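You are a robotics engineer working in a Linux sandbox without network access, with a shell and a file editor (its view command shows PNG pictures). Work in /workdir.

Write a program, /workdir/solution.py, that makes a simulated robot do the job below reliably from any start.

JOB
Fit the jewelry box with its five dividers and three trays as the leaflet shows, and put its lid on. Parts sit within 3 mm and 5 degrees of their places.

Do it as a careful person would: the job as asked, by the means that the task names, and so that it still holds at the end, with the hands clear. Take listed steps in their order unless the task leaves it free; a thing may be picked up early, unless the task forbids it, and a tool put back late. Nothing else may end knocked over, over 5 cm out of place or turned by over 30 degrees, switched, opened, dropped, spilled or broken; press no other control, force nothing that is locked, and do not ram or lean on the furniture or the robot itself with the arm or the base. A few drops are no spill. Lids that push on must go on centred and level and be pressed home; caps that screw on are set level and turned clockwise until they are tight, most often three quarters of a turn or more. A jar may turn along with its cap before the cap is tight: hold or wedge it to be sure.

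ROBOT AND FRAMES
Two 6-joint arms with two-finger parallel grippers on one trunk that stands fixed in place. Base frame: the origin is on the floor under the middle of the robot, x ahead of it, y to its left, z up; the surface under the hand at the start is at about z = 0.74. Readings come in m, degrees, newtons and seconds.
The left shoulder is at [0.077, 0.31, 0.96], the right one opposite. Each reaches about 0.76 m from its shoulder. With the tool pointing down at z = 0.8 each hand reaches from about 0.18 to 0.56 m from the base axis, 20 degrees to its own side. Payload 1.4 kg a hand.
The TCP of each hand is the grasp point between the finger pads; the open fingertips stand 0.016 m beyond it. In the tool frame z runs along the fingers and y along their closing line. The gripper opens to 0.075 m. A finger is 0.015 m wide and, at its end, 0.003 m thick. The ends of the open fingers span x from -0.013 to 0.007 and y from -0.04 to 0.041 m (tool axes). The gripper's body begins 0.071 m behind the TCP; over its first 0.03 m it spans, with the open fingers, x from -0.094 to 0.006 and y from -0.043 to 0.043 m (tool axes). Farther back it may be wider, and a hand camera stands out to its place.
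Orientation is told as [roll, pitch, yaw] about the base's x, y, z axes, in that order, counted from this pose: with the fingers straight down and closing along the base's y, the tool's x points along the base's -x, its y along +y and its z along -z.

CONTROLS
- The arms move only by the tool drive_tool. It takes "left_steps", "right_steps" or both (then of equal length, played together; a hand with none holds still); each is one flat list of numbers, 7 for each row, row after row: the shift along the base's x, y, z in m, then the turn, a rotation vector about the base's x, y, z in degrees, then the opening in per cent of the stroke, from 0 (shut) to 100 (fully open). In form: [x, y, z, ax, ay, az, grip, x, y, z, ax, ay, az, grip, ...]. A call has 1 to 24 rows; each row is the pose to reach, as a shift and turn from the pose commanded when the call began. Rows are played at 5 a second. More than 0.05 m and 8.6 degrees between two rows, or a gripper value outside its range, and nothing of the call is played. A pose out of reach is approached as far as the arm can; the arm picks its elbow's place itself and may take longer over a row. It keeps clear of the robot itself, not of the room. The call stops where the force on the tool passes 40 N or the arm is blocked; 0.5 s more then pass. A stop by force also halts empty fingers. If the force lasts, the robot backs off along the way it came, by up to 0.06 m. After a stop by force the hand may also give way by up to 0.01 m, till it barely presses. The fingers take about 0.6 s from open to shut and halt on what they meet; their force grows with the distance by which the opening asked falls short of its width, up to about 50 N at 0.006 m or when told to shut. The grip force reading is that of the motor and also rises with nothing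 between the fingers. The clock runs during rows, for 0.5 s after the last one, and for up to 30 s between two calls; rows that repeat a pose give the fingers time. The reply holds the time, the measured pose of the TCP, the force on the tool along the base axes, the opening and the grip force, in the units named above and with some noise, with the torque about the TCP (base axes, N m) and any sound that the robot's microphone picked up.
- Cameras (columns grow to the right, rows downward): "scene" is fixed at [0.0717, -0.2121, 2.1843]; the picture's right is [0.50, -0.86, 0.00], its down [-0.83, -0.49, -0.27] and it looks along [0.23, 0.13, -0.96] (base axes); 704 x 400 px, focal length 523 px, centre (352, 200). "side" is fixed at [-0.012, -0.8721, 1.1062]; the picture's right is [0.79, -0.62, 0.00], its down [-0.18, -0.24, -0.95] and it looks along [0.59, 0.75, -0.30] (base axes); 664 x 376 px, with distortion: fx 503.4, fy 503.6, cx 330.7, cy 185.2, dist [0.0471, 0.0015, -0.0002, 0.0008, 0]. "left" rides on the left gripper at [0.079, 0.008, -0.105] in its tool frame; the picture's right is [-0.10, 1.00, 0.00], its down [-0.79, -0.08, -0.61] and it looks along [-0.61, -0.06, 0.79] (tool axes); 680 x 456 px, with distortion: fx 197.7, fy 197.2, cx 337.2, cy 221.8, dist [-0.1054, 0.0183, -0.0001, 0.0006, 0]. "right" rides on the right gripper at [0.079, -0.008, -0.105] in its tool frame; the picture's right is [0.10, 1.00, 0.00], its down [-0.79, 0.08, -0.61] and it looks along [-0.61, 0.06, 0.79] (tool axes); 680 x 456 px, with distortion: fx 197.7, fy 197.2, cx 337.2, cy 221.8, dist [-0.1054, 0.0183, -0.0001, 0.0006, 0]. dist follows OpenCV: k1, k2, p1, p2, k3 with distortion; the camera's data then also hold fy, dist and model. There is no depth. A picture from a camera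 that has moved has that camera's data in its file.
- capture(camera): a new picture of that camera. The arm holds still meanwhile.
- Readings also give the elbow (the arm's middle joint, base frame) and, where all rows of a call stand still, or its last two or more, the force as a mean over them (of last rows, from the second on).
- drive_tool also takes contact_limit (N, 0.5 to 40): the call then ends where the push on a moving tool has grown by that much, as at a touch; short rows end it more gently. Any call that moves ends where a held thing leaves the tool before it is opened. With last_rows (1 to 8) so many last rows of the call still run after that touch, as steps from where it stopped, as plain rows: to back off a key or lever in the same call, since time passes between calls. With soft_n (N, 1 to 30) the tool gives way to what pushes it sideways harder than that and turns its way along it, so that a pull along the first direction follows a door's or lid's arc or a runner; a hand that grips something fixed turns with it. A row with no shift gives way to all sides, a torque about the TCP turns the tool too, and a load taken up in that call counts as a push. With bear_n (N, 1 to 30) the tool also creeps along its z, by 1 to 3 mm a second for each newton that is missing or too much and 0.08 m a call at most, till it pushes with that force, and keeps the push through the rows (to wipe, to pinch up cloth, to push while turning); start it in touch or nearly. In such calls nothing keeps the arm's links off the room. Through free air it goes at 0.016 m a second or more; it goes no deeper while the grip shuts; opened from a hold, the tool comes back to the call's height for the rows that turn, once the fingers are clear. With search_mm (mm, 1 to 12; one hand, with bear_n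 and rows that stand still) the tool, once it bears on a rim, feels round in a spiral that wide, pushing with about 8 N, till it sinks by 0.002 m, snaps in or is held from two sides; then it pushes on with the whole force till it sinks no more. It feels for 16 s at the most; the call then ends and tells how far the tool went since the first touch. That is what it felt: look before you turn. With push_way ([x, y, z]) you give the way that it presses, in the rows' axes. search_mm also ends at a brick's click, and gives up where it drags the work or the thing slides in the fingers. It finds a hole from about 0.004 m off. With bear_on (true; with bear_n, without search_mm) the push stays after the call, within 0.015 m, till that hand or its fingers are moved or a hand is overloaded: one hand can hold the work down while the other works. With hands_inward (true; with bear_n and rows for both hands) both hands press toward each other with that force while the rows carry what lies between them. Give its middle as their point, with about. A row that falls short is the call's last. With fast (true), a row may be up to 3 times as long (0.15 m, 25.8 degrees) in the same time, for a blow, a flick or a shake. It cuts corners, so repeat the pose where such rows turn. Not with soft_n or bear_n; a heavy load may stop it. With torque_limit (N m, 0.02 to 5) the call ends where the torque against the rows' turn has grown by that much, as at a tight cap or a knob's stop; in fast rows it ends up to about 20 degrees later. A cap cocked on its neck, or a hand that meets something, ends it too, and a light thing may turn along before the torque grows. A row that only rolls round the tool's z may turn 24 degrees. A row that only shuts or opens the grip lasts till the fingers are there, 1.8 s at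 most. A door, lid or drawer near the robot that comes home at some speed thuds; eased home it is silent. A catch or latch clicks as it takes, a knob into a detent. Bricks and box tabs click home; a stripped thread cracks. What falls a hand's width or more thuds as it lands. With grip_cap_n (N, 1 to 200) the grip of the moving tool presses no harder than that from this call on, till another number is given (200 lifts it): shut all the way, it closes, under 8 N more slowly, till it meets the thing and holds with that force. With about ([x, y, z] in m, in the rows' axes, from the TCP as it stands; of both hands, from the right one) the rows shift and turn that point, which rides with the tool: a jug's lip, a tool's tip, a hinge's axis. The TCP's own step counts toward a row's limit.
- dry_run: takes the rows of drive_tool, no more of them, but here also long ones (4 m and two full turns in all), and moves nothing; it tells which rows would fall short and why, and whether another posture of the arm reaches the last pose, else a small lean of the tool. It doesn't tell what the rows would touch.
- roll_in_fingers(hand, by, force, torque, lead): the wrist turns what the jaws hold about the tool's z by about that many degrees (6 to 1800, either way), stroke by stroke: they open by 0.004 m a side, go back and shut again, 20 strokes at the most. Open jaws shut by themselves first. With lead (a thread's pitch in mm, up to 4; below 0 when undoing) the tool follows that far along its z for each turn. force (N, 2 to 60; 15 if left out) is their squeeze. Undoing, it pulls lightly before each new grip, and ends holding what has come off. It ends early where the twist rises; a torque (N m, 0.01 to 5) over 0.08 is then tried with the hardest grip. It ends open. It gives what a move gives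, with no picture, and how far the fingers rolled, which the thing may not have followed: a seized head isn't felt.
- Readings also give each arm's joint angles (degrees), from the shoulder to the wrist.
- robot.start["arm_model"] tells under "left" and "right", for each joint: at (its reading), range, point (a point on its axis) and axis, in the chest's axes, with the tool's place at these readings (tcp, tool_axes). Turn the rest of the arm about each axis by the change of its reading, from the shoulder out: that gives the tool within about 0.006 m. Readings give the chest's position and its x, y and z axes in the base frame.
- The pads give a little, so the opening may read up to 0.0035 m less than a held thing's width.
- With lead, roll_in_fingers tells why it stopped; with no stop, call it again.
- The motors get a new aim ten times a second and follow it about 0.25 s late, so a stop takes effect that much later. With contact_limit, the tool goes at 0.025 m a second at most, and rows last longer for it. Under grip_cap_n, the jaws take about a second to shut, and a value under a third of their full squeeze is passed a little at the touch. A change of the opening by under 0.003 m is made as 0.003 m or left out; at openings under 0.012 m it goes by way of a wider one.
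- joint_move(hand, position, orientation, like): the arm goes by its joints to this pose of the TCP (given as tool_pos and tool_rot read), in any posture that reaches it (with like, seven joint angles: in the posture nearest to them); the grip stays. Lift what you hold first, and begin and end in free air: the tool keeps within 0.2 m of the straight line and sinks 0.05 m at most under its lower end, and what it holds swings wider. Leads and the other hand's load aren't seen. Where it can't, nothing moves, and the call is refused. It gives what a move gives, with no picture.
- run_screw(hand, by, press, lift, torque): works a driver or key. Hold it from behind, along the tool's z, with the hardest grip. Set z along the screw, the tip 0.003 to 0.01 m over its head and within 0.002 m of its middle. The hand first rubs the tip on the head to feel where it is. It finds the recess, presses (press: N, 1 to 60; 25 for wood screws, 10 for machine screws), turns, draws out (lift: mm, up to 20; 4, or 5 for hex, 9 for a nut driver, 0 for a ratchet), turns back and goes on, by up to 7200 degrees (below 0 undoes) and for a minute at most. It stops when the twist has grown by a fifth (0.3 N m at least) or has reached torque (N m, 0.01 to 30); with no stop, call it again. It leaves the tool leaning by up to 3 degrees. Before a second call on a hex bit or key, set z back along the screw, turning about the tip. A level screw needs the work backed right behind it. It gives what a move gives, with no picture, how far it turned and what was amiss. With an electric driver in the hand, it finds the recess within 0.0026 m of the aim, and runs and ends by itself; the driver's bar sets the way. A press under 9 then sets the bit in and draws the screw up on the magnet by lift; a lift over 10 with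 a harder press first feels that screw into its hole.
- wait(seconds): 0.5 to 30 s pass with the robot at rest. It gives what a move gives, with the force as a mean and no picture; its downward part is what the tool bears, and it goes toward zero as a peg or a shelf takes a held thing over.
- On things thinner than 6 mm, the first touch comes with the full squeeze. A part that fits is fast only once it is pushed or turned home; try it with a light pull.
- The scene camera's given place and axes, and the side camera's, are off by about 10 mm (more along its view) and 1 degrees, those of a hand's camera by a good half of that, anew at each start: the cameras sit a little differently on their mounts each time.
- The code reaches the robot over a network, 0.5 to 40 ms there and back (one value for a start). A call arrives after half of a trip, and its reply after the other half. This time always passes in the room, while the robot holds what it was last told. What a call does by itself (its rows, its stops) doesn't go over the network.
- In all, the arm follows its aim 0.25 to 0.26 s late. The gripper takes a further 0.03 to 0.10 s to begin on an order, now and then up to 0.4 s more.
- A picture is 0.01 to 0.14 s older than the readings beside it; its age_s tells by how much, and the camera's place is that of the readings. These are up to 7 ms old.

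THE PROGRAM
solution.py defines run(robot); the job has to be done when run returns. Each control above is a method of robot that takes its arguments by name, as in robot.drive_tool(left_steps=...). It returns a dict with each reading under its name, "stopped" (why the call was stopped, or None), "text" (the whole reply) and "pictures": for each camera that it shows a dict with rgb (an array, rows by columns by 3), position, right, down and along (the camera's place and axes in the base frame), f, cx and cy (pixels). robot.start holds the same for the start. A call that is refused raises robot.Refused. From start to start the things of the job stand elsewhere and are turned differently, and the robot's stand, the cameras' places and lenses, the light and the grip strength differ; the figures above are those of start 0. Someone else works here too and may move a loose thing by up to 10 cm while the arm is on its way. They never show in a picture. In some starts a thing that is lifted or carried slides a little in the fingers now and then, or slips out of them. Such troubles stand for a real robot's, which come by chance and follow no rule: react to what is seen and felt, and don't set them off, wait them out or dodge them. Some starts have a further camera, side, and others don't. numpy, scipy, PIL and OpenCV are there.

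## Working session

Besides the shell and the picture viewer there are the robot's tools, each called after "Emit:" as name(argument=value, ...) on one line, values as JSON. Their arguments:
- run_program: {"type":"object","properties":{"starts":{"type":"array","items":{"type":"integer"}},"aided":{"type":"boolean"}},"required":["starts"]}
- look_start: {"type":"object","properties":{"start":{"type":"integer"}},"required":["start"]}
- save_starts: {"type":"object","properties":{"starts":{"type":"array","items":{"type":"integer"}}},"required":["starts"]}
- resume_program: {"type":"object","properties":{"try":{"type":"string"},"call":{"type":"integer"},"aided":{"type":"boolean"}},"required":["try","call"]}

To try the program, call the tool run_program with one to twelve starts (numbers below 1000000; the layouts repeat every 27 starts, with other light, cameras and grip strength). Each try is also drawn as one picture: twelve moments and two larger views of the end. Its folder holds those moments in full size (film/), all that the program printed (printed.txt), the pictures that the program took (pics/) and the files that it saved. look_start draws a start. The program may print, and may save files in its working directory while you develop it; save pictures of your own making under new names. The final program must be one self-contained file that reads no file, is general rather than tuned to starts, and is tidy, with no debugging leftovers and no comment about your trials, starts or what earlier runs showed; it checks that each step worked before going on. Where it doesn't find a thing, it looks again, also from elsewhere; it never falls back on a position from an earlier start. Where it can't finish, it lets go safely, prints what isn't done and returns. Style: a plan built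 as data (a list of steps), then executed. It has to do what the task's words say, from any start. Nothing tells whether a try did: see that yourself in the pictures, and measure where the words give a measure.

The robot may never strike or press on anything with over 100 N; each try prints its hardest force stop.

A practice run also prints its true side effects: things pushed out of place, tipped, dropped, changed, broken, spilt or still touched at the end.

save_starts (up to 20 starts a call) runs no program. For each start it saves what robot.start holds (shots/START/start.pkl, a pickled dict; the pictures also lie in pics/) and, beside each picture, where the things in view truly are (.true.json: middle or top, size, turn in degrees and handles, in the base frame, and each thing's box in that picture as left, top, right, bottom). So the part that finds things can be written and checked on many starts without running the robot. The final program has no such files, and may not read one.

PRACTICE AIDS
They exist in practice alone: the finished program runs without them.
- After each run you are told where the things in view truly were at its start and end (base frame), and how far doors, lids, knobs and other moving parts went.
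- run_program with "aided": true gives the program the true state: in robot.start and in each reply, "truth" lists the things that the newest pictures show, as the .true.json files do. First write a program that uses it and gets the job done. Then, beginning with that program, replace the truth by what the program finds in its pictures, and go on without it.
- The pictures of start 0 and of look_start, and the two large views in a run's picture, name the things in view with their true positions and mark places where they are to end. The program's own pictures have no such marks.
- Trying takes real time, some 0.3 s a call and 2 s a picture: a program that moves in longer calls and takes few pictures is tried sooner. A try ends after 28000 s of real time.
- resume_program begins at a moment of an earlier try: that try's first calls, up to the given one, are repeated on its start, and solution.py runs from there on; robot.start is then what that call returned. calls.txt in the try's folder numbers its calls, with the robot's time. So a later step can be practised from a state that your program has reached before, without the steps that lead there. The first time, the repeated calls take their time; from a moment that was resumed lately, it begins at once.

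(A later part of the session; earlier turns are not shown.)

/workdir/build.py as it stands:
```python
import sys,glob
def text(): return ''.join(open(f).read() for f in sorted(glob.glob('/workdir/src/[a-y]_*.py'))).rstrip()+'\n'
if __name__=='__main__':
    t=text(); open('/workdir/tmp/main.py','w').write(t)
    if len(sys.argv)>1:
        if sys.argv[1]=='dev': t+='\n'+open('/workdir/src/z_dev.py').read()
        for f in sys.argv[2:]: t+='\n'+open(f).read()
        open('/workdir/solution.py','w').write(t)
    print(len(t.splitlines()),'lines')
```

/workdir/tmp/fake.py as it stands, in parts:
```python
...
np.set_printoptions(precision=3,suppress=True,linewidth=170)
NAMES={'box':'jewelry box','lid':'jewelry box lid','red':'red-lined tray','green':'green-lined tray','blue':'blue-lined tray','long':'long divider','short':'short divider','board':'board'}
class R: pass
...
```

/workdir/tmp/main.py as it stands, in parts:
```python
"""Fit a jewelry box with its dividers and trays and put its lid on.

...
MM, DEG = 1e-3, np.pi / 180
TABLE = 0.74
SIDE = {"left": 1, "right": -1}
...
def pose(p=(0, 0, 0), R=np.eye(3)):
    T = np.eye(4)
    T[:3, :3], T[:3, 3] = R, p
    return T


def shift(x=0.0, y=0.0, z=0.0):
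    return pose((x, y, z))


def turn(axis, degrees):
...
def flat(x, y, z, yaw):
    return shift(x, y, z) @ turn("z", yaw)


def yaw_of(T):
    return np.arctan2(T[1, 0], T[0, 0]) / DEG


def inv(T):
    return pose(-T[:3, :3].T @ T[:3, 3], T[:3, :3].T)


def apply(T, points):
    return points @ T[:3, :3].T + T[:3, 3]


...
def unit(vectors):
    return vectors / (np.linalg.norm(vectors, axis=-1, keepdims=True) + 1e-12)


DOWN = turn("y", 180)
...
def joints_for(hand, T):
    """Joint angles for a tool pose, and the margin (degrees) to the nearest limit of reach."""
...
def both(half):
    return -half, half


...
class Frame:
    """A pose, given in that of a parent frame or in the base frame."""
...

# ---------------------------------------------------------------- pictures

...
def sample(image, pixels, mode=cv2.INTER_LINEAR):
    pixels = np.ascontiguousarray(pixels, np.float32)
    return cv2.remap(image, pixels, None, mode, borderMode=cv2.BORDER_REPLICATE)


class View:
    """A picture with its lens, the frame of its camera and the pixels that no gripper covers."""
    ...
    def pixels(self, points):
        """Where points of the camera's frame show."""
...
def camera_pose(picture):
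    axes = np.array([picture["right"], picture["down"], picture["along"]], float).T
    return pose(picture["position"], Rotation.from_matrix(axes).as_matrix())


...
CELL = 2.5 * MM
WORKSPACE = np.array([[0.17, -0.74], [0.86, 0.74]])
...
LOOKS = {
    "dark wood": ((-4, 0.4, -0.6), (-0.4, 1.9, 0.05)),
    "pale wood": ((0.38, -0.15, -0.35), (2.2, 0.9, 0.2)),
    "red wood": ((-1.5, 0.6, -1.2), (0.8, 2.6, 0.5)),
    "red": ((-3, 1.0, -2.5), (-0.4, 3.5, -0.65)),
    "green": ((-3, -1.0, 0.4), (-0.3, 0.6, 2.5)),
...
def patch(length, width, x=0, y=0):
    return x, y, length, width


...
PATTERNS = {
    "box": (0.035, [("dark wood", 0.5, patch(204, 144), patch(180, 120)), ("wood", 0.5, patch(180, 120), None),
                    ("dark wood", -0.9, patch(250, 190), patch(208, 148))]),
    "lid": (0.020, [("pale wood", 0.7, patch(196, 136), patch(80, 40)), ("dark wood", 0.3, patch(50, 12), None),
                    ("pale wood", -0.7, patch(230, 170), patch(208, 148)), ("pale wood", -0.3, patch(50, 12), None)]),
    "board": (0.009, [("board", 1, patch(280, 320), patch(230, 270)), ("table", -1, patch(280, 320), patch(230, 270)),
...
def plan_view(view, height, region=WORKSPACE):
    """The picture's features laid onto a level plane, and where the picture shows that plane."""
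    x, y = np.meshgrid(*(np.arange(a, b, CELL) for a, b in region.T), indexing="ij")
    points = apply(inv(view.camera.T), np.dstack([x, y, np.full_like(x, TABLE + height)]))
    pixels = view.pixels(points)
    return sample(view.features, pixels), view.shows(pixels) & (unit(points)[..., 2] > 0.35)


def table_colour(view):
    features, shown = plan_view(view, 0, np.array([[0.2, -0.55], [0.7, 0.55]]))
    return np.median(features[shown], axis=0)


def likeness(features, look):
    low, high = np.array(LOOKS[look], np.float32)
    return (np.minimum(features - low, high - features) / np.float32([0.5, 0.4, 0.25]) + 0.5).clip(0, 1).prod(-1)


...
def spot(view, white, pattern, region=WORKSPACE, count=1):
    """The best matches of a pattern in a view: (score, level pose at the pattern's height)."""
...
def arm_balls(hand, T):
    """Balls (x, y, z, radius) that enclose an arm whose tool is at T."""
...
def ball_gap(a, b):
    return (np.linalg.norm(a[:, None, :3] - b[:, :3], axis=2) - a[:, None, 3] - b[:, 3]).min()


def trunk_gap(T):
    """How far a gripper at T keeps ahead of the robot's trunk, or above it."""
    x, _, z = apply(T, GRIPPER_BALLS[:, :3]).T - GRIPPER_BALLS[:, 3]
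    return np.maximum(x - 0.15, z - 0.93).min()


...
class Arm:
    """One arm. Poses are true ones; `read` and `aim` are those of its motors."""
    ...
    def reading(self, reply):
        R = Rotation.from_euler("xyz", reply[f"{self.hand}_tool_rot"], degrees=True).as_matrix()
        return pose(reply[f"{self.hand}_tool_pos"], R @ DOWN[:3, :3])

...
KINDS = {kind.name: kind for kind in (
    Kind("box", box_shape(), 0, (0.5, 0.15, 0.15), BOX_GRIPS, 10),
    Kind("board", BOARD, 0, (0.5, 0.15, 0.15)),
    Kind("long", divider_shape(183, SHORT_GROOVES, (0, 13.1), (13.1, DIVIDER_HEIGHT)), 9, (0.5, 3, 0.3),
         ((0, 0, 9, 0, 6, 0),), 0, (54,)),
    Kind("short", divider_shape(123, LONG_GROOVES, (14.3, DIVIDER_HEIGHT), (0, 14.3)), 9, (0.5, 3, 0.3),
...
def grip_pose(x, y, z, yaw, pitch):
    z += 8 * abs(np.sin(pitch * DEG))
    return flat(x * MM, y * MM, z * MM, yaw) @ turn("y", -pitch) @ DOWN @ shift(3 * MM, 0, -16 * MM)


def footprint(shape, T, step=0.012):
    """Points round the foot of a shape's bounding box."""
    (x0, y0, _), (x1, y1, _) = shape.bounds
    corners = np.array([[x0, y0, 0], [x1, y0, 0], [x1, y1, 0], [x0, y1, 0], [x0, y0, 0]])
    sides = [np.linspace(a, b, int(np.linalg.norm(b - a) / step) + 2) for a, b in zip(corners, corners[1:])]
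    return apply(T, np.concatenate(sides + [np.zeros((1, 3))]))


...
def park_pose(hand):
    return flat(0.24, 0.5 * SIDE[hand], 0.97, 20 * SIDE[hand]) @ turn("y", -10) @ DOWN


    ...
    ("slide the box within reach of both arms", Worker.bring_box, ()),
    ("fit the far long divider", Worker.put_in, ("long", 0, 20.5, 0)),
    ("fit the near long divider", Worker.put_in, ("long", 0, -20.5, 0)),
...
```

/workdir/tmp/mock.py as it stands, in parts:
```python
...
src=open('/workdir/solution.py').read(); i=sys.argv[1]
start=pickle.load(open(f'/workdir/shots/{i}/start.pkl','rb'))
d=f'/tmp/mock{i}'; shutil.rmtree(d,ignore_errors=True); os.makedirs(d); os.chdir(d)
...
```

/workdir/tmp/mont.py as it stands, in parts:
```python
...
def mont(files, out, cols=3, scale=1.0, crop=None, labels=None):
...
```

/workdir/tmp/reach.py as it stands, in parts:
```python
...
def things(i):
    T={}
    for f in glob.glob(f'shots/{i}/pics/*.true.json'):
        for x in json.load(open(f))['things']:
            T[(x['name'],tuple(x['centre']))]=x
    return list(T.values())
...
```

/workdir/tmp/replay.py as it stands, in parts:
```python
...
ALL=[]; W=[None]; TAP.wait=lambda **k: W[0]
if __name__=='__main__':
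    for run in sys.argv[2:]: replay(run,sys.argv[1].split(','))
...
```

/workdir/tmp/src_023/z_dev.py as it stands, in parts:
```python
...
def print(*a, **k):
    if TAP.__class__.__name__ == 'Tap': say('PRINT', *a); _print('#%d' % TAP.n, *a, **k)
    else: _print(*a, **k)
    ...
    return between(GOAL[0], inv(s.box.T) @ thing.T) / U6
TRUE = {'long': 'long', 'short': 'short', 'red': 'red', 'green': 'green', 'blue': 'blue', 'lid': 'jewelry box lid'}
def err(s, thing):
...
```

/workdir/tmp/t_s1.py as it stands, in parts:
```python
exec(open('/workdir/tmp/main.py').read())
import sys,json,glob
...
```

View /workdir/tmp/a.png

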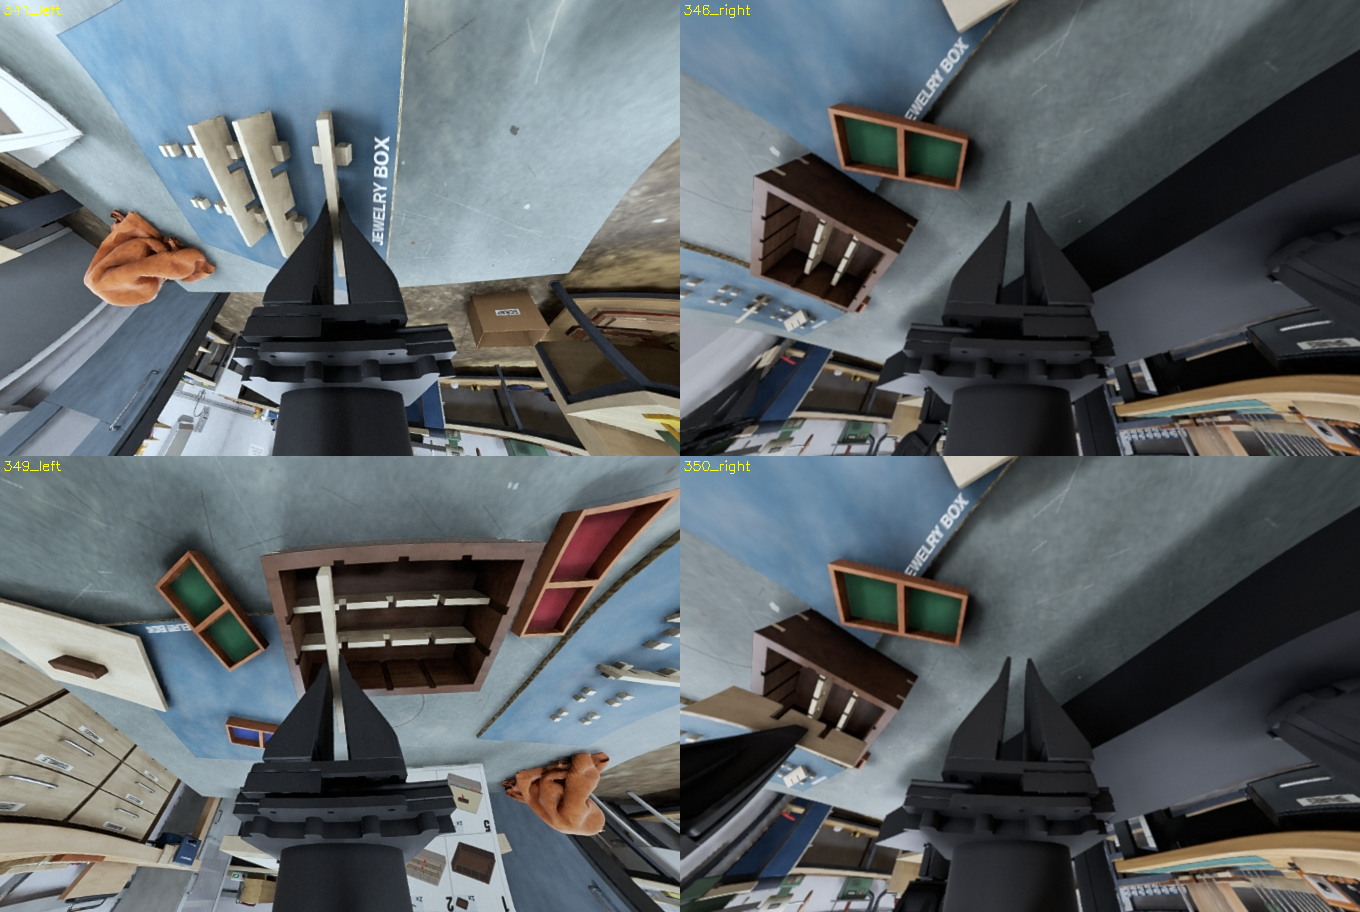

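```bash
cd /workdir; grep -n "held thing left" runs/*/say.txt | grep PRINT | cut -c1-170; echo; for f in $(grep -l "divider: the .* arm stopped" runs/*/say.txt); do echo $f; grep -B5 -A8 "PRINT.*divider: the .* arm stopped" $f | cut -c1-250; done
```

```text
runs/016_start5/say.txt:204:#618 PRINT put the lid on: the right arm stopped: stopped in row 24 (right hand): the held thing left the tool; the commanded pose is now the 
runs/018_start1/say.txt:329:#695 PRINT put the green tray in the middle: the left arm stopped: stopped in row 17 (left hand): the held thing left the tool; the commanded 
runs/018_start25/say.txt:287:#671 PRINT put the lid on: the right arm stopped: stopped in row 5 (right hand): the held thing left the tool; the commanded pose is now the 
runs/020_start1/say.txt:57:#194 PRINT fit the right short divider: the left arm stopped: stopped in row 4 (left hand): the held thing left the tool; the commanded pose is
runs/020_start1/say.txt:192:#666 PRINT put the lid on: the right arm stopped: stopped in row 4 (right hand): the held thing left the tool; the commanded pose is now the m
runs/021_start1/say.txt:80:#326 PRINT fit the middle short divider: the left arm stopped: stopped in row 10 (left hand): the held thing left the tool; the commanded pose 
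runs/021_start1/say.txt:191:#777 PRINT put the lid on: the right arm stopped: stopped in row 4 (right hand): the held thing left the tool; the commanded pose is now the m

runs/020_start1/say.txt
#178 look L:short 1.00/72/s3 L:short 0.99/157/s2 L:short 0.96/123/s1
#180 look L:short 1.00/70/s1 L:short 0.99/157/s3 L:short 0.92/113/s1
#191 look L:short 0.95/83/s1 L:short 0.99/165/s0 L:short 0.97/103/s0
#192 gripped w 5.4 miss [-0.9  0.1  1.8  0.1 -0.3  0. ] err [-0.4  1.6 -1.8  0.3  2.  -1.5]
#194 !! stopped in row 4 (left hand): the held thing left the tool; the commanded pose is now the measured one []
#194 PRINT fit the right short divider: the left arm stopped: stopped in row 4 (left hand): the held thing left the tool; the commanded pose is now the measured one
#202 look L:box 0.79/226/s0
#202 examined short True [463.3 398.1 760.9] tilt 26 ['L:short 0.68/70/s2>0.69/70/s1'] ERR [-0.5  1.5  0.7] [([0.457, 0.393, 0.773], 0), ([0.499, 0.393, 0.763], 0), ([0.547, 0.391, 0.763], 0)]
#202 survey box(396,48,-78) board(577,395,88) board(584,-215,88) short(463,398,91) short(552,397,88) short(502,398,88) red(552,-283,35) green(687,12,63) blue(475,-120,48) lid(712,-261,78)
#202 ==== put_in ('short', 45, 0, 90) t=226 real=276
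#202 approach short left pitch 5 roll 0 w 6.0 cost 0.1 [463.3 398.1 760.9] 91
#204 look L:shortX0.56/201/s26>0.60/208/s5 L:short 0.99/154/s3 L:short 0.99/134/s1
#204 PRINT fit the right short divider: the short is not where it was
#207 survey box(396,48,-78) board(576,394,88) board(585,-218,88) short(468,401,90) short(551,395,88) short(503,397,88) red(553,-285,36) green(690,10,64) blue(475,-123,48) lid(713,-263,78)
runs/021_start1/say.txt
#319 gripped w 5.2 miss [-0.2 -0.7  0.7 -0.5  0.5 -0.1] err [ 1.8  4.9 -2.5  0.6  1.4 -1.8]
#323 look L:short 1.00/30/s0
#323 hold [ 0.1 -0.1 -0.6  0.2 -0.7 -0.2] w 5.2
#325 look R:box 0.94/418/s0
#326 !! stopped in row 10 (left hand): the held thing left the tool; the commanded pose is now the measured one []
#326 PRINT fit the middle short divider: the left arm stopped: stopped in row 10 (left hand): the held thing left the tool; the commanded pose is now the measured one
#335 look L:box 0.93/314/s0
#335 examined short True [498.5 279.3 746.9] tilt 3 ['L:short 1.00/185/s0'] ERR [ 0.4  1.3 -1.4] [([0.395, 0.004, 0.762], 0), ([0.497, 0.277, 0.763], 0), ([0.546, 0.391, 0.763], 0)]
#335 survey box(386,50,-79) board(573,398,88) board(582,-214,88) short(548,399,88) short(498,279,66) red(548,-280,35) green(685,13,63) blue(472,-120,48) lid(710,-260,78)
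#335 ==== put_in ('short', 0, 0, 90) t=363 real=445
#335 approach short left pitch 0 roll 0 w 6.0 cost 0.0 [498.5 279.3 746.9] 66
#338 look L:short 0.99/73/s2 L:short 0.96/122/s2
#341 look L:short 1.00/71/s0 L:short 0.98/41/s0
#352 look L:short 1.00/71/s3 L:short?-
```

```bash
cd /workdir; cat shots/200/pics/000_scene.true.json | head -c 900; echo; cat > tmp/data.py <<'EOF'
# scene pictures with truth: saved starts (arms in the way) and first parked pictures of runs
exec(open('/workdir/tmp/main.py').read())
import sys,json,glob,pickle,os,re
np.set_printoptions(precision=2,suppress=True,linewidth=200)
NAMES={'box':'jewelry box','lid':'jewelry box lid','red':'red-lined tray','green':'green-lined tray','blue':'blue-lined tray','long':'long divider','short':'short divider','board':'tray board','rack':'divider board'}
def load(f):
    d=json.load(open(f[:-3]+'json')); d['rgb']=cv2.imread(f)[...,::-1].copy(); return d
def layout(i):
    out=[]
    for f in sorted(glob.glob(f'/workdir/shots/[0-9]*')):
        if int(f.split('/')[-1])%27==i%27:
            for g in glob.glob(f+'/pics/*.true.json'):
                t=json.load(open(g)); t=t['things'] if isinstance(t,dict) else t
                for x in t:
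                    if not any(y['name']==x['name'] and np.hypot(*np.subtract(x['centre'],y['centre'])[:2])<.02 for y in out): out.append(x)
    return out
def cases():
    for f in sorted(glob.glob('/workdir/shots/[0-9]*'),key=lambda f:int(f.split('/')[-1])):
        i=int(f.split('/')[-1]); s=pickle.load(open(f+'/start.pkl','rb'))
        balls=np.concatenate([arm_balls(h,Arm.reading(type('A',(),{'hand':h}),s)) for h in SIDE])
        yield f's{i}',i,s['pictures']['scene'],balls
    seen=set()
    for d in sorted(glob.glob('/workdir/runs/0[12]*_start*'),reverse=True):
        i=int(d.split('start')[-1]); fs=sorted(f for f in glob.glob(d+'/pics/00[1-9]_scene.png'))
        if i in seen or not fs or int(d.split('/')[-1][:3])<16: continue
        seen.add(i); yield f'r{i}',i,load(fs[0]),np.concatenate([arm_balls(h,park_pose(h)) for h in SIDE])
def hidden(x,p,balls):
    eye=np.array(p['position']); S=KINDS[[k for k in NAMES if NAMES[k]==x['name']][0].replace('rack','board')].shape
    pts=footprint(S,flat(*x['centre'],x['yaw']),.02); r=unit(pts-eye); c=balls[:,:3]-eye
    d=np.linalg.norm(np.cross(r[:,None],c[None]),axis=2)-balls[:,3]
    return (d.min(1)<0.01).mean()
if __name__=='__main__':
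    L={i:layout(i) for i in range(27)}; print({i:len(L[i]) for i in L})
    C=[(n,i,p,[dict(x,hidden=hidden(x,p,b)) for x in L[i%27] if x['name'] in NAMES.values()]) for n,i,p,b in cases()]
    pickle.dump(C,open('/workdir/tmp/cases.pkl','wb')); print(len(C))
EOF
python tmp/data.py
```

```text
{"time_s": 0.0, "things": [{"name": "jewelry box", "centre": [0.498, 0.061, 0.771], "size": [0.2, 0.14, 0.062], "yaw": -88.0, "tilt": 0, "foot_top_z": [0.74, 0.802], "box": [287, 155, 405, 257]}, {"name": "long divider", "centre": [0.561, 0.401, 0.763], "size": [0.183, 0.006, 0.028], "yaw": -87.0, "tilt": 0, "foot_top_z": [0.749, 0.777], "box": [170, 104, 252, 138]}, {"name": "long divider", "centre": [0.609, 0.403, 0.763], "size": [0.183, 0.006, 0.028], "yaw": -87.0, "tilt": 0, "foot_top_z": [0.749, 0.777], "box": [179, 84, 260, 119]}, {"name": "short divider", "centre": [0.418, 0.395, 0.763], "size": [0.123, 0.006, 0.028], "yaw": -87.0, "tilt": 0, "foot_top_z": [0.749, 0.777], "box": [154, 169, 213, 194]}, {"name": "short divider", "centre": [0.466, 0.397, 0.763], "size": [0.123, 0.006, 0.028], "yaw": -87.0, "tilt": 0, "foot_top_z": [0.749, 0.777], "box": [164, 149, 222, 174]}, {"name"
{0: 12, 1: 12, 2: 12, 3: 12, 4: 12, 5: 12, 6: 12, 7: 12, 8: 12, 9: 12, 10: 12, 11: 12, 12: 12, 13: 12, 14: 12, 15: 12, 16: 12, 17: 12, 18: 12, 19: 12, 20: 12, 21: 12, 22: 12, 23: 12, 24: 12, 25: 12, 26: 12}
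148
```

```bash
cd /workdir; cat > tmp/t_find.py <<'EOF'
# usage: t_find.py kinds(comma) [extra file]  -> margins of the coarse finder on all cases
exec(open('/workdir/tmp/data.py').read().split("if __name__")[0])
import multiprocessing as mp,time
cv2.setNumThreads(1)
for f in sys.argv[2:]: exec(open(f).read())
C=pickle.load(open('/workdir/tmp/cases.pkl','rb')); K=sys.argv[1].split(',')
def one(c):
    n,i,p,T=c; v=View(p,Frame(camera_pose(p))); w=table_colour(v); out={}
    for k in K:
        mine=[x for x in T if x['name']==NAMES[k] or k=='board' and 'rack' not in PATTERNS and x['name']==NAMES['rack']]
        F=spot(v,w,PATTERNS[k],count=len(mine)+(5 if k in('long','short') else 1))
        def on(x,X): 
            d=(inv(flat(*x['centre'],x['yaw']))@X)[:2,3]
            return np.hypot(*d)<.05 and abs((yaw_of(X)-x['yaw']+45)%90-45)<8 and ('divider' not in x['name'] or 'board' in x['name'] or min((np.hypot(*(X[:2,3]-off-y['centre'][:2])),y is not x) for y in T if y['name'].endswith('divider'))[1]==0)
        off=np.zeros(2); b=spot(v,w,PATTERNS['box'],count=1)[0][1] if k in('long','short') else None
        if b is not None:
            off=b[:2,3]-[x for x in T if x['name']=='jewelry box'][0]['centre'][:2]; off*=np.hypot(*off)<.05
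        true=[(max([s for s,X in F if on(x,X)],default=0),x['hidden']) for x in mine]
        false=[(s,X) for s,X in F if not any(on(x,X) for x in mine) and not (k=='short' and any(abs((inv(flat(*x['centre'],x['yaw']))@X)[1,3])<.035 and abs((inv(flat(*x['centre'],x['yaw']))@X)[0,3])<.08 for x in T if x['name']==NAMES['long']))]
        out[k]=(min([s for s,h in true if h==0],default=np.nan),*max([(s,(X[:2,3]/MM).round().tolist()) for s,X in false],default=(0,[])))
    return n,out
t0=time.time()
with mp.Pool(2) as P: R=P.map(one,C)
for k in K:
    t=np.array([o[k][0] for n,o in R]); f=np.array([o[k][1] for n,o in R])
    print(k,'n',(~np.isnan(t)).sum(),'true',np.nanpercentile(t,[0,2,10,50]),'false',np.percentile(f,[50,90,98,100]),'lost',int((t<f).sum()))
    print('    margin:',' '.join('%s %.2f/%.2f%s'%(R[j][0],t[j],f[j],tuple(map(int,R[j][1][k][2]))) for j in np.argsort(t-f)[:5]))
    print('    false:',' '.join('%s %.2f%s'%(R[j][0],f[j],tuple(map(int,R[j][1][k][2]))) for j in np.argsort(-f)[:4]))
print('%.0f s'%(time.time()-t0))
EOF
timeout 570 python tmp/t_find.py box,board,long,short,red,green,blue,lid
```

```text
(no output)
```

```bash
cd /workdir; pkill -f t_find; python - <<'EOF'
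exec(open('/workdir/tmp/data.py').read().split("if __name__")[0])
import time
C=pickle.load(open('/workdir/tmp/cases.pkl','rb')); n,i,p,T=C[0]; v=View(p,Frame(camera_pose(p))); w=table_colour(v)
for k in PATTERNS:
    t=time.time(); spot(v,w,PATTERNS[k],count=3); print(k,round(time.time()-t,2))
import numpy as np
P={k:np.array([x['centre'][:2] for c in C[:27] for x in c[3] if x['name']==NAMES[k]]) for k in NAMES}
for k in P: print(k,P[k].min(0),P[k].max(0))
EOF
```

```text
box 1.25
lid 1.49
board 1.38
red 1.16
green 1.15
blue 1.14
long 0.71
short 0.34
box [ 0.45 -0.04] [0.56 0.17]
lid [ 0.39 -0.43] [ 0.72 -0.21]
red [ 0.3  -0.52] [0.63 0.01]
green [ 0.29 -0.23] [0.68 0.01]
blue [ 0.33 -0.56] [ 0.57 -0.04]
long [0.54 0.26] [0.67 0.46]
short [0.4  0.24] [0.57 0.48]
board [ 0.49 -0.35] [ 0.58 -0.14]
rack [0.52 0.26] [0.59 0.46]
```

```bash
cd /workdir; python - <<'EOF'
exec(open('/workdir/tmp/data.py').read().split("if __name__")[0])
sys.path.insert(0,'tmp'); from mont import mont
C=pickle.load(open('/workdir/tmp/cases.pkl','rb')); print([c[0] for c in C if c[0][0]=='r'])
ims=[];L=[]
for n,i,p,T in C:
    if n in('r100','r106','r110','r104','s201','s233','r70','s250'):
        v=View(p,Frame(camera_pose(p))); w=table_colour(v); F,sh=plan_view(v,.034); F=F-w
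        x,y=np.meshgrid(*(np.arange(a,b,CELL) for a,b in WORKSPACE.T),indexing='ij'); px=v.pixels(apply(inv(v.camera.T),np.dstack([x,y,0*x+TABLE+.034])))
        rgb=sample(p['rgb'][...,::-1].copy(),px)
        top=cv2.morphologyEx(F[...,0],cv2.MORPH_TOPHAT,cv2.getStructuringElement(cv2.MORPH_ELLIPSE,(15,15)))
        g=lambda a:np.dstack([a.clip(0,1)*255]*3).astype(np.uint8)
        ims+=[a[::-1,::-1][:,30:330].copy() for a in (rgb,g(likeness(F,'pale wood')),g(top/1.5),g(np.maximum(likeness(F,'board'),likeness(F,'table'))))]; L+=[n,'pale','top','ground']
mont(ims,'tmp/a.png',8,.65,labels=L)
EOF
```

```text
['r110', 'r101', 'r111', 'r109', 'r108', 'r107', 'r106', 'r105', 'r104', 'r103', 'r102', 'r100', 'r80', 'r78', 'r77', 'r75', 'r74', 'r73', 'r72', 'r70', 'r68', 'r66', 'r60', 'r57', 'r8', 'r5', 'r4', 'r25', 'r15', 'r13', 'r10', 'r1', 'r22', 'r26', 'r20', 'r9', 'r7', 'r2', 'r17', 'r0', 'r11']
```

View /workdir/tmp/a.png

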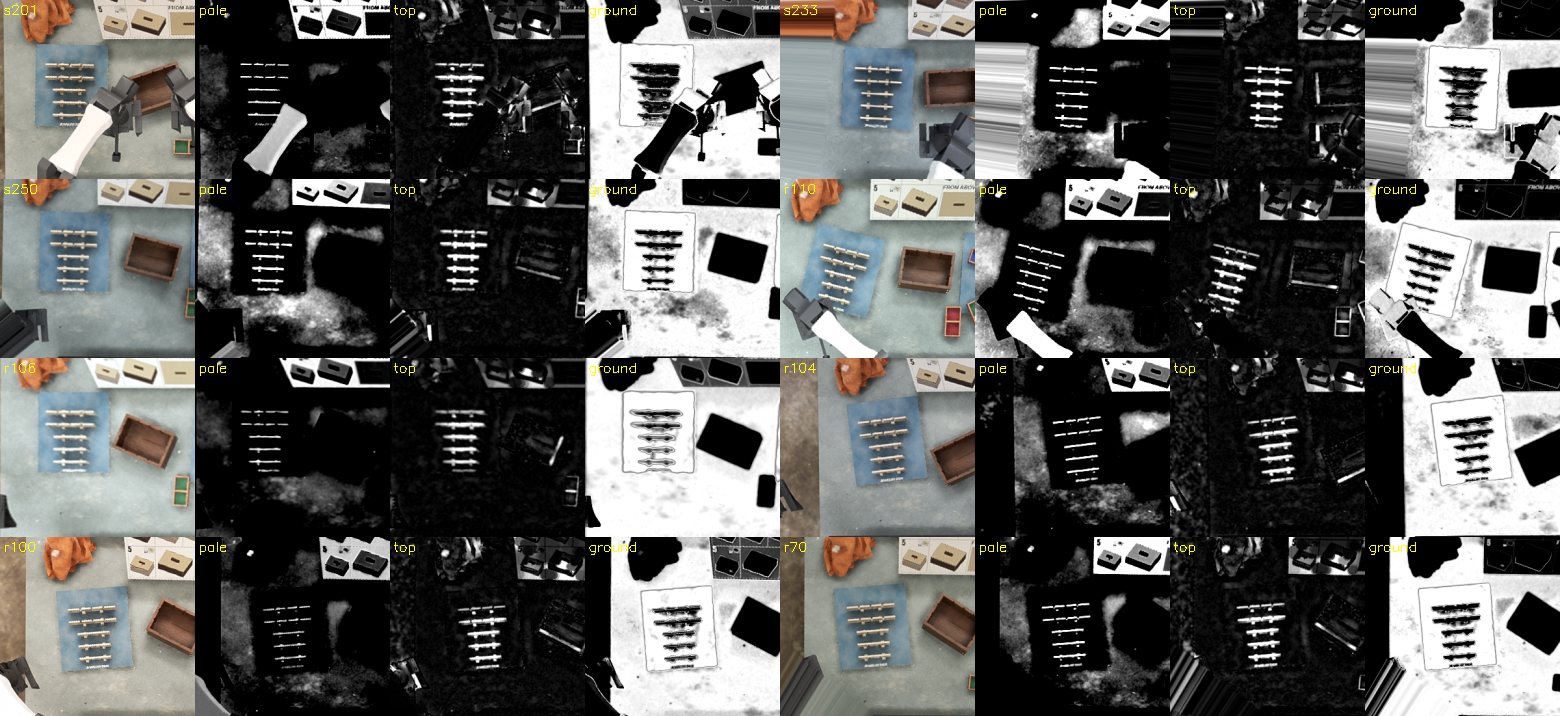

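```bash
cd /workdir; cat tmp/x_meet.py; echo ------; cat tmp/t_meet.py; echo -----; cat tmp/x_drop.py; cat tmp/ed.py; ls runs | tr '\n' ' ' | tail -c 600
```

```text
import re
def run(robot):
    global TAP
    TAP = Tap(robot); w = Worker(TAP); out = []
    rng = np.random.default_rng(1)
    L, R = w.arms
    w.park(L); w.park(R)
    p = R.sweep(flat(0.42, -0.15, 0.9, 0) @ DOWN); R.play(p + p[-1:])
    while len(out) < 700:
        P = flat(rng.uniform(.15, .36), rng.uniform(-.55, .15), rng.uniform(.765, .98), rng.uniform(-180, 180)) @ turn('y', -rng.uniform(0, 35)) @ DOWN
        q, m = joints_for('right', P)
        if m < 3: continue
        q0 = joints_for('right', R.aim)[0]
        rows = [[*between(R.aim, tool_at('right', q0 + (q - q0) * t)) / np.repeat([1, DEG], 3), 100] for t in (.25, .5, .75, 1)]
        try: r = TAP.dry_run(right_steps=[float(v) for v in np.ravel(rows)])
        except robot.Refused as e: print('ref', e); continue
        out.append((P, r['text']))
    pickle.dump(out, open('meet.pkl', 'wb')); print(len(out)); print({k: v for k, v in r.items()}); print(set(o[1][:40] for o in out))
------
from dev import *
import re,collections
O=pickle.load(open('runs/012_start11/meet.pkl','rb')); res=[]; ok=[]
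for h,A,Ps,text in O:
    b='left' if h=='right' else 'right'
    m=re.search(r'short: row ([\d, ]+) \(row (\d+): ([^;]+);',text)
    g=[ball_gap(arm_balls(h,A),arm_balls(b,P)) for P in Ps]
    if not m: ok.append(min(g)); continue
    k=int(m.group(2))-1
    why=m.group(3)
    if 'other arm' in why and k>0:
        a,c=arm_balls(h,A),arm_balls(b,Ps[k]); D=np.linalg.norm(a[:,None,:3]-c[:,:3],axis=2)-a[:,None,3]-c[:,3]
        res.append((round(g[k]*1000),h,tuple(int(x) for x in np.unravel_index(D.argmin(),D.shape))))
    else: print(why,k,b,(Ps[k][:3,3]*1000).round(),joints_for(b,Ps[k])[0].round(),'gap %.0f'%(g[k]*1000),[int(x) for x in m.group(1).split(',')][:8])
print(sorted(res)); print(np.sort(np.array(ok)*1000).round())
-----
DROP = os.environ.get('DROP', 'lid').split(',')
_seat = Worker.seat; DROPPED = set(); RNG = np.random.default_rng()
def seat(s, arm, place, drift):
    t = arm.held
    if t.kind.name in DROP and t.kind.name not in DROPPED:
        DROPPED.add(t.kind.name)
        goal = s.box.T @ shift(z=hover_height(t.kind)) @ place @ inv(t.local)
        back = RNG.uniform(0, 0.17 if t.kind.name == 'lid' else 0.09)
        s.travel(arm, pose(back * unit((arm.tool.T - goal)[:3, 3] * [1, 1, 0])) @ goal @ turn('z', RNG.uniform(-100, 100) * back))
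        say('DROP', t.kind.name, 'back %.0f' % (back / MM))
        arm.set_opening(min(arm.width + 0.012, STROKE)); arm.draw(0.05 * UP, 0.02); arm.set_opening(0)
        raise Trouble('dropped on purpose')
    return _seat(s, arm, place, drift)
Worker.seat = seat
def sub(p,old,new):
    p='/workdir/src/'+p; s=open(p).read(); assert s.count(old)==1,(p,old,s.count(old)); open(p,'w').write(s.replace(old,new))
def cut(p,a,b,new):
    p='/workdir/src/'+p; s=open(p).read(); i=s.index(a); j=s.index(b,i) if b else len(s); open(p,'w').write(s[:i]+new+s[j:])
tart13 019_start15 019_start20 019_start22 019_start25 019_start26 019_start4 019_start8 020_start1 020_start10 020_start13 020_start15 020_start22 020_start25 020_start4 020_start8 021_start1 021_start10 021_start13 021_start15 021_start25 021_start4 021_start5 021_start8 022_start57 022_start60 022_start66 022_start68 022_start70 022_start72 022_start73 022_start74 022_start75 022_start77 022_start78 022_start80 023_start100 023_start101 023_start102 023_start103 023_start104 023_start105 023_start106 023_start107 023_start108 023_start109 023_start110 023_start111 025_start101 025_start110 
```

```bash
cd /workdir; cat > tmp/p1.py <<'EOF'
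LOOKS["ground"]=((-1.5, -1.1, -0.2), (0.55, 0.2, 0.22))
LOOKS["lath"]=((-0.4, -0.45, -0.35), (2.2, 0.9, 0.2))
_lk=likeness
def likeness(features, look):
    a=_lk(features,look)
    if look=="lath":
        relief=cv2.morphologyEx(features[...,0],cv2.MORPH_TOPHAT,cv2.getStructuringElement(cv2.MORPH_ELLIPSE,(15,15)))
        a*=((relief-0.2)/0.5).clip(0,1)
    return a
for kind, length in (("long", 182), ("short", 122)):
    PATTERNS[kind]=(0.034, [("lath", 0.6, patch(length, 6), None),("pale wood", 0.2, patch(length, 6), None),
                      ("ground", 0.3, patch(length, 60), patch(length, 32)),
                      ("lath", -0.7, patch(length, 48), patch(length, 32)),
                      ("lath", -0.6, patch(length + 56, 8), patch(length + 8, 8))])
PATTERNS['rack']=(0.009,PATTERNS['board'][1]+[("lath",0.5,patch(12,170,x),None) for x in both(34.5)])
EOF
sed -i "s/b=spot(v,w,PATTERNS\['box'\],count=1)\[0\]\[1\] if k in('long','short') else None/b=BOXES.get(n) if k in('long','short') else None/; s/^def one(c):/BOXES=pickle.load(open('\/workdir\/tmp\/boxes.pkl','rb')) if os.path.exists('\/workdir\/tmp\/boxes.pkl') else {}\ndef one(c):/" tmp/t_find.py
python - <<'EOF'
exec(open('/workdir/tmp/data.py').read().split("if __name__")[0])
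import multiprocessing as mp
cv2.setNumThreads(1)
C=pickle.load(open('/workdir/tmp/cases.pkl','rb'))
def one(c):
    n,i,p,T=c; v=View(p,Frame(camera_pose(p))); b=np.array([x for x in T if x['name']=='jewelry box'][0]['centre'][:2])
    s,X=spot(v,table_colour(v),PATTERNS['box'],region=np.array([b-.2,b+.2]))[0]
    return n,X if s>.6 else None
with mp.Pool(2) as P: pickle.dump(dict(P.map(one,C)),open('/workdir/tmp/boxes.pkl','wb'))
EOF
timeout 500 python tmp/t_find.py long,short tmp/p1.py
```

```text
long n 147 true [0.   0.   0.65 0.77] false [0.71 0.74 0.75 0.83] lost 19
    margin: s268 0.00/0.83(570, 405) s0 0.00/0.82(548, 295) r0 0.00/0.82(548, 295) s228 0.00/0.75(590, 318) s237 0.64/0.70(428, 438)
    false: s268 0.83(570, 405) s0 0.82(548, 295) r0 0.82(548, 295) s200 0.75(410, 445)
short n 136 true [0.   0.43 0.71 0.85] false [0.69 0.75 0.81 0.94] lost 7
    margin: s268 0.00/0.94(475, 405) s0 0.00/0.94(360, 315) r0 0.00/0.94(360, 315) s201 0.67/0.70(718, 213) r105 0.62/0.65(370, -235)
    false: s268 0.94(475, 405) s0 0.94(360, 315) r0 0.94(360, 315) s252 0.80(390, -298)
227 s
```

```bash
cd /workdir; python - <<'EOF'
exec(open('/workdir/tmp/data.py').read().split("if __name__")[0])
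import multiprocessing as mp
cv2.setNumThreads(1)
C=pickle.load(open('/workdir/tmp/cases.pkl','rb'))
def one(c):
    n,i,p,T=c; v=View(p,Frame(camera_pose(p))); b=np.array([x for x in T if x['name']=='divider board'][0]['centre'][:2])
    s,X=spot(v,table_colour(v),PATTERNS['board'],region=np.array([b-.25,b+.25]))[0]
    return n,(s,X[:2,3]-b)
with mp.Pool(2) as P: R=dict(P.map(one,C))
pickle.dump(R,open('/workdir/tmp/offs.pkl','wb'))
o=np.array([v[1] for v in R.values()])/MM; print(o.std(0),np.sort(np.hypot(*o.T))[-12:], np.sort([v[0] for v in R.values()])[:10])
EOF
python - <<'EOF'
s=open('/workdir/tmp/t_find.py').read()
i=s.index("        off=np.zeros(2); b="); j=s.index("        true=[")
s=s[:i]+"        off=OFFS[n][1]\n"+s[j:]
s=s.replace("def one(c):","OFFS=pickle.load(open('/workdir/tmp/offs.pkl','rb'))\ndef one(c):").replace("np.hypot(*d)<.05","np.hypot(*d)<.075")
open('/workdir/tmp/t_find.py','w').write(s)
s=open('/workdir/tmp/p1.py').read()
s=s.replace('("lath", 0.6, patch(length, 6), None),("pale wood", 0.2, patch(length, 6), None),','("lath", 0.25, patch(length, 6), None),("lath", 0.45, patch(length-4, 6), patch(length*.7, 8)),("pale wood", 0.1, patch(length, 6), None),')
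open('/workdir/tmp/p1.py','w').write(s)
EOF
timeout 500 python tmp/t_find.py long,short tmp/p1.py
```

```text
[14.99 16.25] [37.17 37.17 37.17 37.5  40.31 42.57 42.79 45.89 51.54 55.9  55.9  55.9 ] [0.41 0.42 0.44 0.48 0.49 0.5  0.53 0.54 0.54 0.55]
long n 147 true [0.61 0.66 0.71 0.8 ] false [0.64 0.66 0.67 0.7 ] lost 1
    margin: s6 0.63/0.66(465, 285) s15 0.68/0.66(500, 377) s206 0.71/0.66(775, -277) s240 0.67/0.61(722, 135) r22 0.61/0.56(365, -112)
    false: s207 0.70(478, 355) s10 0.67(470, 473) r107 0.67(770, 370) s223 0.67(472, 415)
short n 136 true [0.63 0.67 0.74 0.86] false [0.65 0.7  0.74 0.8 ] lost 1
    margin: s201 0.67/0.68(775, 278) r105 0.63/0.62(803, 270) s22 0.65/0.62(695, 5) r22 0.66/0.62(695, 5) s244 0.85/0.80(800, -115)
    false: s244 0.80(800, -115) s225 0.75(775, -208) s266 0.74(793, -280) s15 0.74(498, 280)
295 s
```

```bash
cd /workdir; python build.py >/dev/null; cd /workdir; PYTHONPATH=tmp python tmp/t_meet.py 2>&1 | tail -2 | cut -c1-2500; python - <<'EOF'
import pickle
O=pickle.load(open('/workdir/runs/012_start11/meet.pkl','rb'))
print([o[3] for o in O if 'other arm' in o[3]][0])
EOF
```

```text
    ^^^^^^^^^^
ModuleNotFoundError: No module named 'cv2'
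right hand would fall short: row 12, 13, 14, 15, 16, 17, 18, 19, 20, 21, 22 (row 12: the arm would meet the other arm; short by 0.007 m and 0.0 degrees; no clear posture reaches the last pose from here; it does with the tool turned by [7.0, -29.0, 0.0] degrees about the base axes)
```

```bash
cd /workdir; echo $PYTHONPATH; python tmp/t_meet.py 2>&1 | tail -2 | cut -c1-2500
```

```text
[(-70, 'left', (11, 8)), (-56, 'left', (11, 12)), (-51, 'left', (11, 8)), (-50, 'left', (11, 8)), (-44, 'right', (8, 8)), (-42, 'right', (8, 8)), (-40, 'right', (8, 8)), (-37, 'right', (8, 8)), (-36, 'right', (8, 8)), (-34, 'right', (8, 8)), (-34, 'right', (8, 8)), (-30, 'left', (7, 8)), (-30, 'right', (8, 8)), (-29, 'right', (8, 8)), (-28, 'left', (10, 8)), (-24, 'right', (8, 8)), (-23, 'right', (8, 8)), (-21, 'right', (7, 8)), (-21, 'right', (7, 8)), (-20, 'left', (11, 8)), (-19, 'right', (8, 8)), (-19, 'right', (8, 8)), (-18, 'left', (7, 8)), (-18, 'left', (8, 8)), (-18, 'right', (8, 8)), (-17, 'left', (7, 8)), (-17, 'right', (11, 8)), (-16, 'right', (7, 8)), (-15, 'left', (7, 8)), (-15, 'left', (8, 8)), (-14, 'left', (7, 8)), (-14, 'right', (8, 8)), (-13, 'left', (8, 8)), (-13, 'right', (7, 8)), (-13, 'right', (8, 8)), (-13, 'right', (8, 8)), (-11, 'left', (8, 8)), (-11, 'left', (8, 8)), (-11, 'right', (8, 8)), (-10, 'right', (8, 8)), (-9, 'left', (7, 8)), (-9, 'left', (8, 8)), (-9, 'left', (8, 8)), (-9, 'left', (8, 8)), (-9, 'right', (7, 8)), (-8, 'left', (8, 8)), (-8, 'right', (8, 8)), (-7, 'right', (8, 8)), (-6, 'left', (7, 8)), (-6, 'left', (8, 8)), (-6, 'left', (9, 8)), (-5, 'left', (7, 8)), (-5, 'left', (7, 8)), (-4, 'right', (8, 8)), (-4, 'right', (8, 8)), (-4, 'right', (9, 8)), (-4, 'right', (11, 8)), (-3, 'left', (7, 8)), (-3, 'right', (9, 8)), (-2, 'left', (7, 8)), (-2, 'left',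 (7, 8)), (-1, 'left', (7, 8)), (-1, 'right', (8, 8)), (1, 'left', (9, 8)), (2, 'left', (8, 8)), (3, 'right', (8, 8)), (4, 'right', (9, 8)), (5, 'left', (8, 8)), (7, 'left', (8, 8)), (8, 'left', (8, 8)), (9, 'left', (8, 8)), (9, 'right', (7, 8)), (9, 'right', (8, 8)), (10, 'right', (8, 8)), (12, 'right', (8, 8)), (13, 'right', (8, 8)), (14, 'right', (8, 8)), (21, 'right', (8, 8)), (29, 'left', (8, 8)), (31, 'left', (8, 8)), (32, 'left', (7, 8)), (38, 'left', (8, 8)), (46, 'left', (8, 8))]
[]
```

```bash
cd /workdir; cat > tmp/t_hand.py <<'EOF'
exec(open('/workdir/tmp/main.py').read())
import pickle
np.set_printoptions(precision=1,suppress=True,linewidth=200)
rng=np.random.default_rng(0)
def giver_grip(x,face):   # tool pose in the divider's frame; camera side toward the middle
    z=np.array([0,-face,0.]); X=np.array([-np.sign(x),0,0.]); R=np.array([X,np.cross(z,X),z]).T
    return pose(np.array([x,0,13.8])*MM,R)@shift(0,0,-13*MM)
def margin(h,T): return min(joints_for(h,T)[1],trunk_gap(T)/MM)
def score(v,G,flip):
    P=flat(*v[:3],v[3])@turn('y',-v[4])@DOWN@turn('z',v[5]); D=P@inv(G); Q=D@grip_pose(0,0,12,flip,v[6])
    m=min(margin('left',P),margin('right',Q),margin('right',Q@shift(z=-.09)),margin('left',P@shift(z=-.05)))
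    a,b=arm_balls('left',P),arm_balls('right',Q); keep=[i for i in range(14) if i<12]
    g=ball_gap(a[keep],b[keep])/MM; low=min((a[:,2]-a[:,3]).min(),(b[:,2]-b[:,3]).min())
    return min(m-10,0)*5+g+min(low-.83,0)*1000+min(.6-max(a[:,0].max(),b[:,0].max()),0)*500,m,g,P,Q
for face in (1,-1):
  for flip in (0,180):
    G=giver_grip(50,face); lo=np.array([.25,-.2,.85,-100,-20,-120,0]); hi=np.array([.55,.2,1.1,100,110,120,25])
    V=rng.uniform(lo,hi,(1500,7))
    for it in range(12):
        S=np.array([score(v,G,flip)[0] for v in V]); B=V[np.argsort(-S)[:25]]
        V=np.r_[B,(np.repeat(B,12,0)+rng.normal(0,1,(300,7))*(hi-lo)*.08*.8**it).clip(lo,hi)]
    for v in B[[0,12]]:
        s,m,g,P,Q=score(v,G,flip); print(face,flip,'v',v[:3]/MM,v[3:],'margin %.0f gap %.0f'%(m,g),joints_for('left',P)[0],joints_for('right',Q)[0],'zL',P[:3,2],'zR',Q[:3,2])
EOF
time python tmp/t_hand.py
```

```text
1 0 v [ 506.4  -67.9 1100. ] [-75.7  95.2 -58.3  25. ] margin 29 gap 47 [ 24.   34.7  87.5 -40.6  38.6  64.9] [ 33.7   1.   96.1  28.2 108.9   6.7] zL [ 0.2 -1.   0.1] zR [ 0.8  0.2 -0.5]
1 0 v [ 500.4 -200.   955.9] [-91.4  97.9 -88.   25. ] margin 10 gap 47 [ 34.5  82.2  39.8 -46.2  34.   99.8] [ 18.3  13.4  93.1  49.8 105.5  14.5] zL [-0.  -1.   0.1] zR [ 0.5 -0.1 -0.9]
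1 180 v [ 276.    29.4 1059.2] [-85.1  56.3 -22.8   0. ] margin 11 gap 51 [ 34.6 -11.3 110.5  37.2  50.1 -11.1] [  87.2    4.5  130.7   -1.5  152.1 -103.9] zL [ 0.1 -0.8 -0.6] zR [ 0.9  0.3 -0.3]
1 180 v [ 331.4   31.1 1062.1] [-96.5  61.8 -23.2   0. ] margin 15 gap 51 [ 25.5   5.5  94.4  48.8  33.5 -30.7] [  78.6   14.1  116.    12.6  154.1 -100. ] zL [-0.1 -0.9 -0.5] zR [ 0.9  0.1 -0.3]
-1 0 v [510.2 183.  896.4] [ 97.2 -16.3   2.8  25. ] margin 12 gap 47 [ 3.7 40.  73.9 62.9 74.  98.5] [  54.2   54.8  100.1  -58.2  115.5 -102.3] zL [ 0.  -0.3 -1. ] zR [ 0.9  0.5 -0.1]
-1 0 v [514.2 185.8 897.1] [ 98.3 -14.4   2.9  25. ] margin 10 gap 47 [ 3.9 40.7 72.  64.2 75.9 99.8] [  53.5   55.8   99.1  -59.   113.6 -101.1] zL [ 0.  -0.2 -1. ] zR [ 0.9  0.5 -0.1]
-1 180 v [263.8 -57.  981.5] [-65.2  58.5 105.2   2.3] margin 11 gap 49 [  66.8   -9.   142.1  -11.6   91.4 -104.3] [ 28.5   4.5 101.7  51.6  61.4  14.3] zL [ 0.4 -0.8 -0.5] zR [ 0.1  0.6 -0.8]
-1 180 v [255.8 -52.  983.8] [-66.6  54.7 104.3   2.7] margin 11 gap 49 [  67.2  -11.1  139.5   -3.2   90.5 -103.9] [ 28.    2.9 105.1  48.8  58.2  16.8] zL [ 0.3 -0.7 -0.6] zR [ 0.   0.6 -0.8]
real	0m15.905s
user	0m15.929s
sys	0m0.072s
```

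```bash
cd /workdir; cat > tmp/t_hand2.py <<'EOF'
exec(open('/workdir/tmp/t_hand.py').read().split('def score')[0])
out=[]
for face in (1,-1):
    G=giver_grip(50,face); R=[]
    for x,y,z,yaw,roll in itertools.product((.34,.4,.46),np.arange(-.15,.16,.05),(.9,.95),range(0,360,15),(-20,0,20)):
        D=flat(x,y,z,yaw)@turn('x',roll); P=D@G; m1=min(margin('left',P),margin('left',P@shift(z=-.04)))
        if m1<6: continue
        a=arm_balls('left',P)[:12]
        for flip,pitch in itertools.product((0,180),(0,15)):
            Q=D@grip_pose(0,0,12,flip,pitch); m=min(margin('right',Q),margin('right',Q@shift(z=-.08)))
            if m>6: R.append((round(min(m,m1,15)+ball_gap(a,arm_balls('right',Q)[:12])/MM,1),round(min(m,m1)),x,round(y,2),z,yaw,roll,flip,pitch,round(P[2,2],2),P,Q))
    R.sort(key=lambda r:-r[0]); print(face,len(R))
    for k in sorted({(r[6:9]) for r in R}):
        r=next(r for r in R if r[6:9]==k); print('  ',*r[:-2],joints_for('left',r[-2])[0],joints_for('right',r[-1])[0]); out.append((face,)+r)
pickle.dump(out,open('/workdir/tmp/meets.pkl','wb'))
EOF
time python tmp/t_hand2.py
```

```text
1 144
   54.5 15 0.4 -0.15 0.9 0 0 0 15 0.0 [ 32.   61.7  84.9 -56.6  32.   90. ] [24.3 17.2 95.6 53.5 96.1 23.6]
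   40.2 16 0.34 -0.15 0.9 345 20 0 0 -0.34 [37.4 53.4 71.8  8.5 29.7 50.3] [ 14.    7.7 111.3  51.   72.6  30.5]
   54.6 26 0.34 -0.15 0.9 0 20 0 15 -0.34 [ 37.4  42.7  95.3 -17.1  41.7  65.9] [ 16.6  -1.1 120.1  40.4  76.   21.9]
-1 31
   60.2 10 0.34 -0.15 0.9 180 -20 180 0 -0.34 [  57.    22.3  134.   -42.9   59.2 -102.5] [ 14.6  13.2 104.5  57.1  70.7  15.5]
   57.2 18 0.4 -0.15 0.9 195 -20 180 15 -0.34 [ 56.8  28.2 125.  -42.3  72.9 -96.4] [13.1 16.2 99.7 48.7 70.2  3.5]
   50.5 8 0.46 -0.15 0.9 225 0 180 15 0.0 [ 62.1  51.7 108.4 -70.1 107.1 -90. ] [ 20.1  29.8  77.7  58.8  83.8 -24.1]
real	0m2.410s
user	0m2.394s
sys	0m0.090s
```

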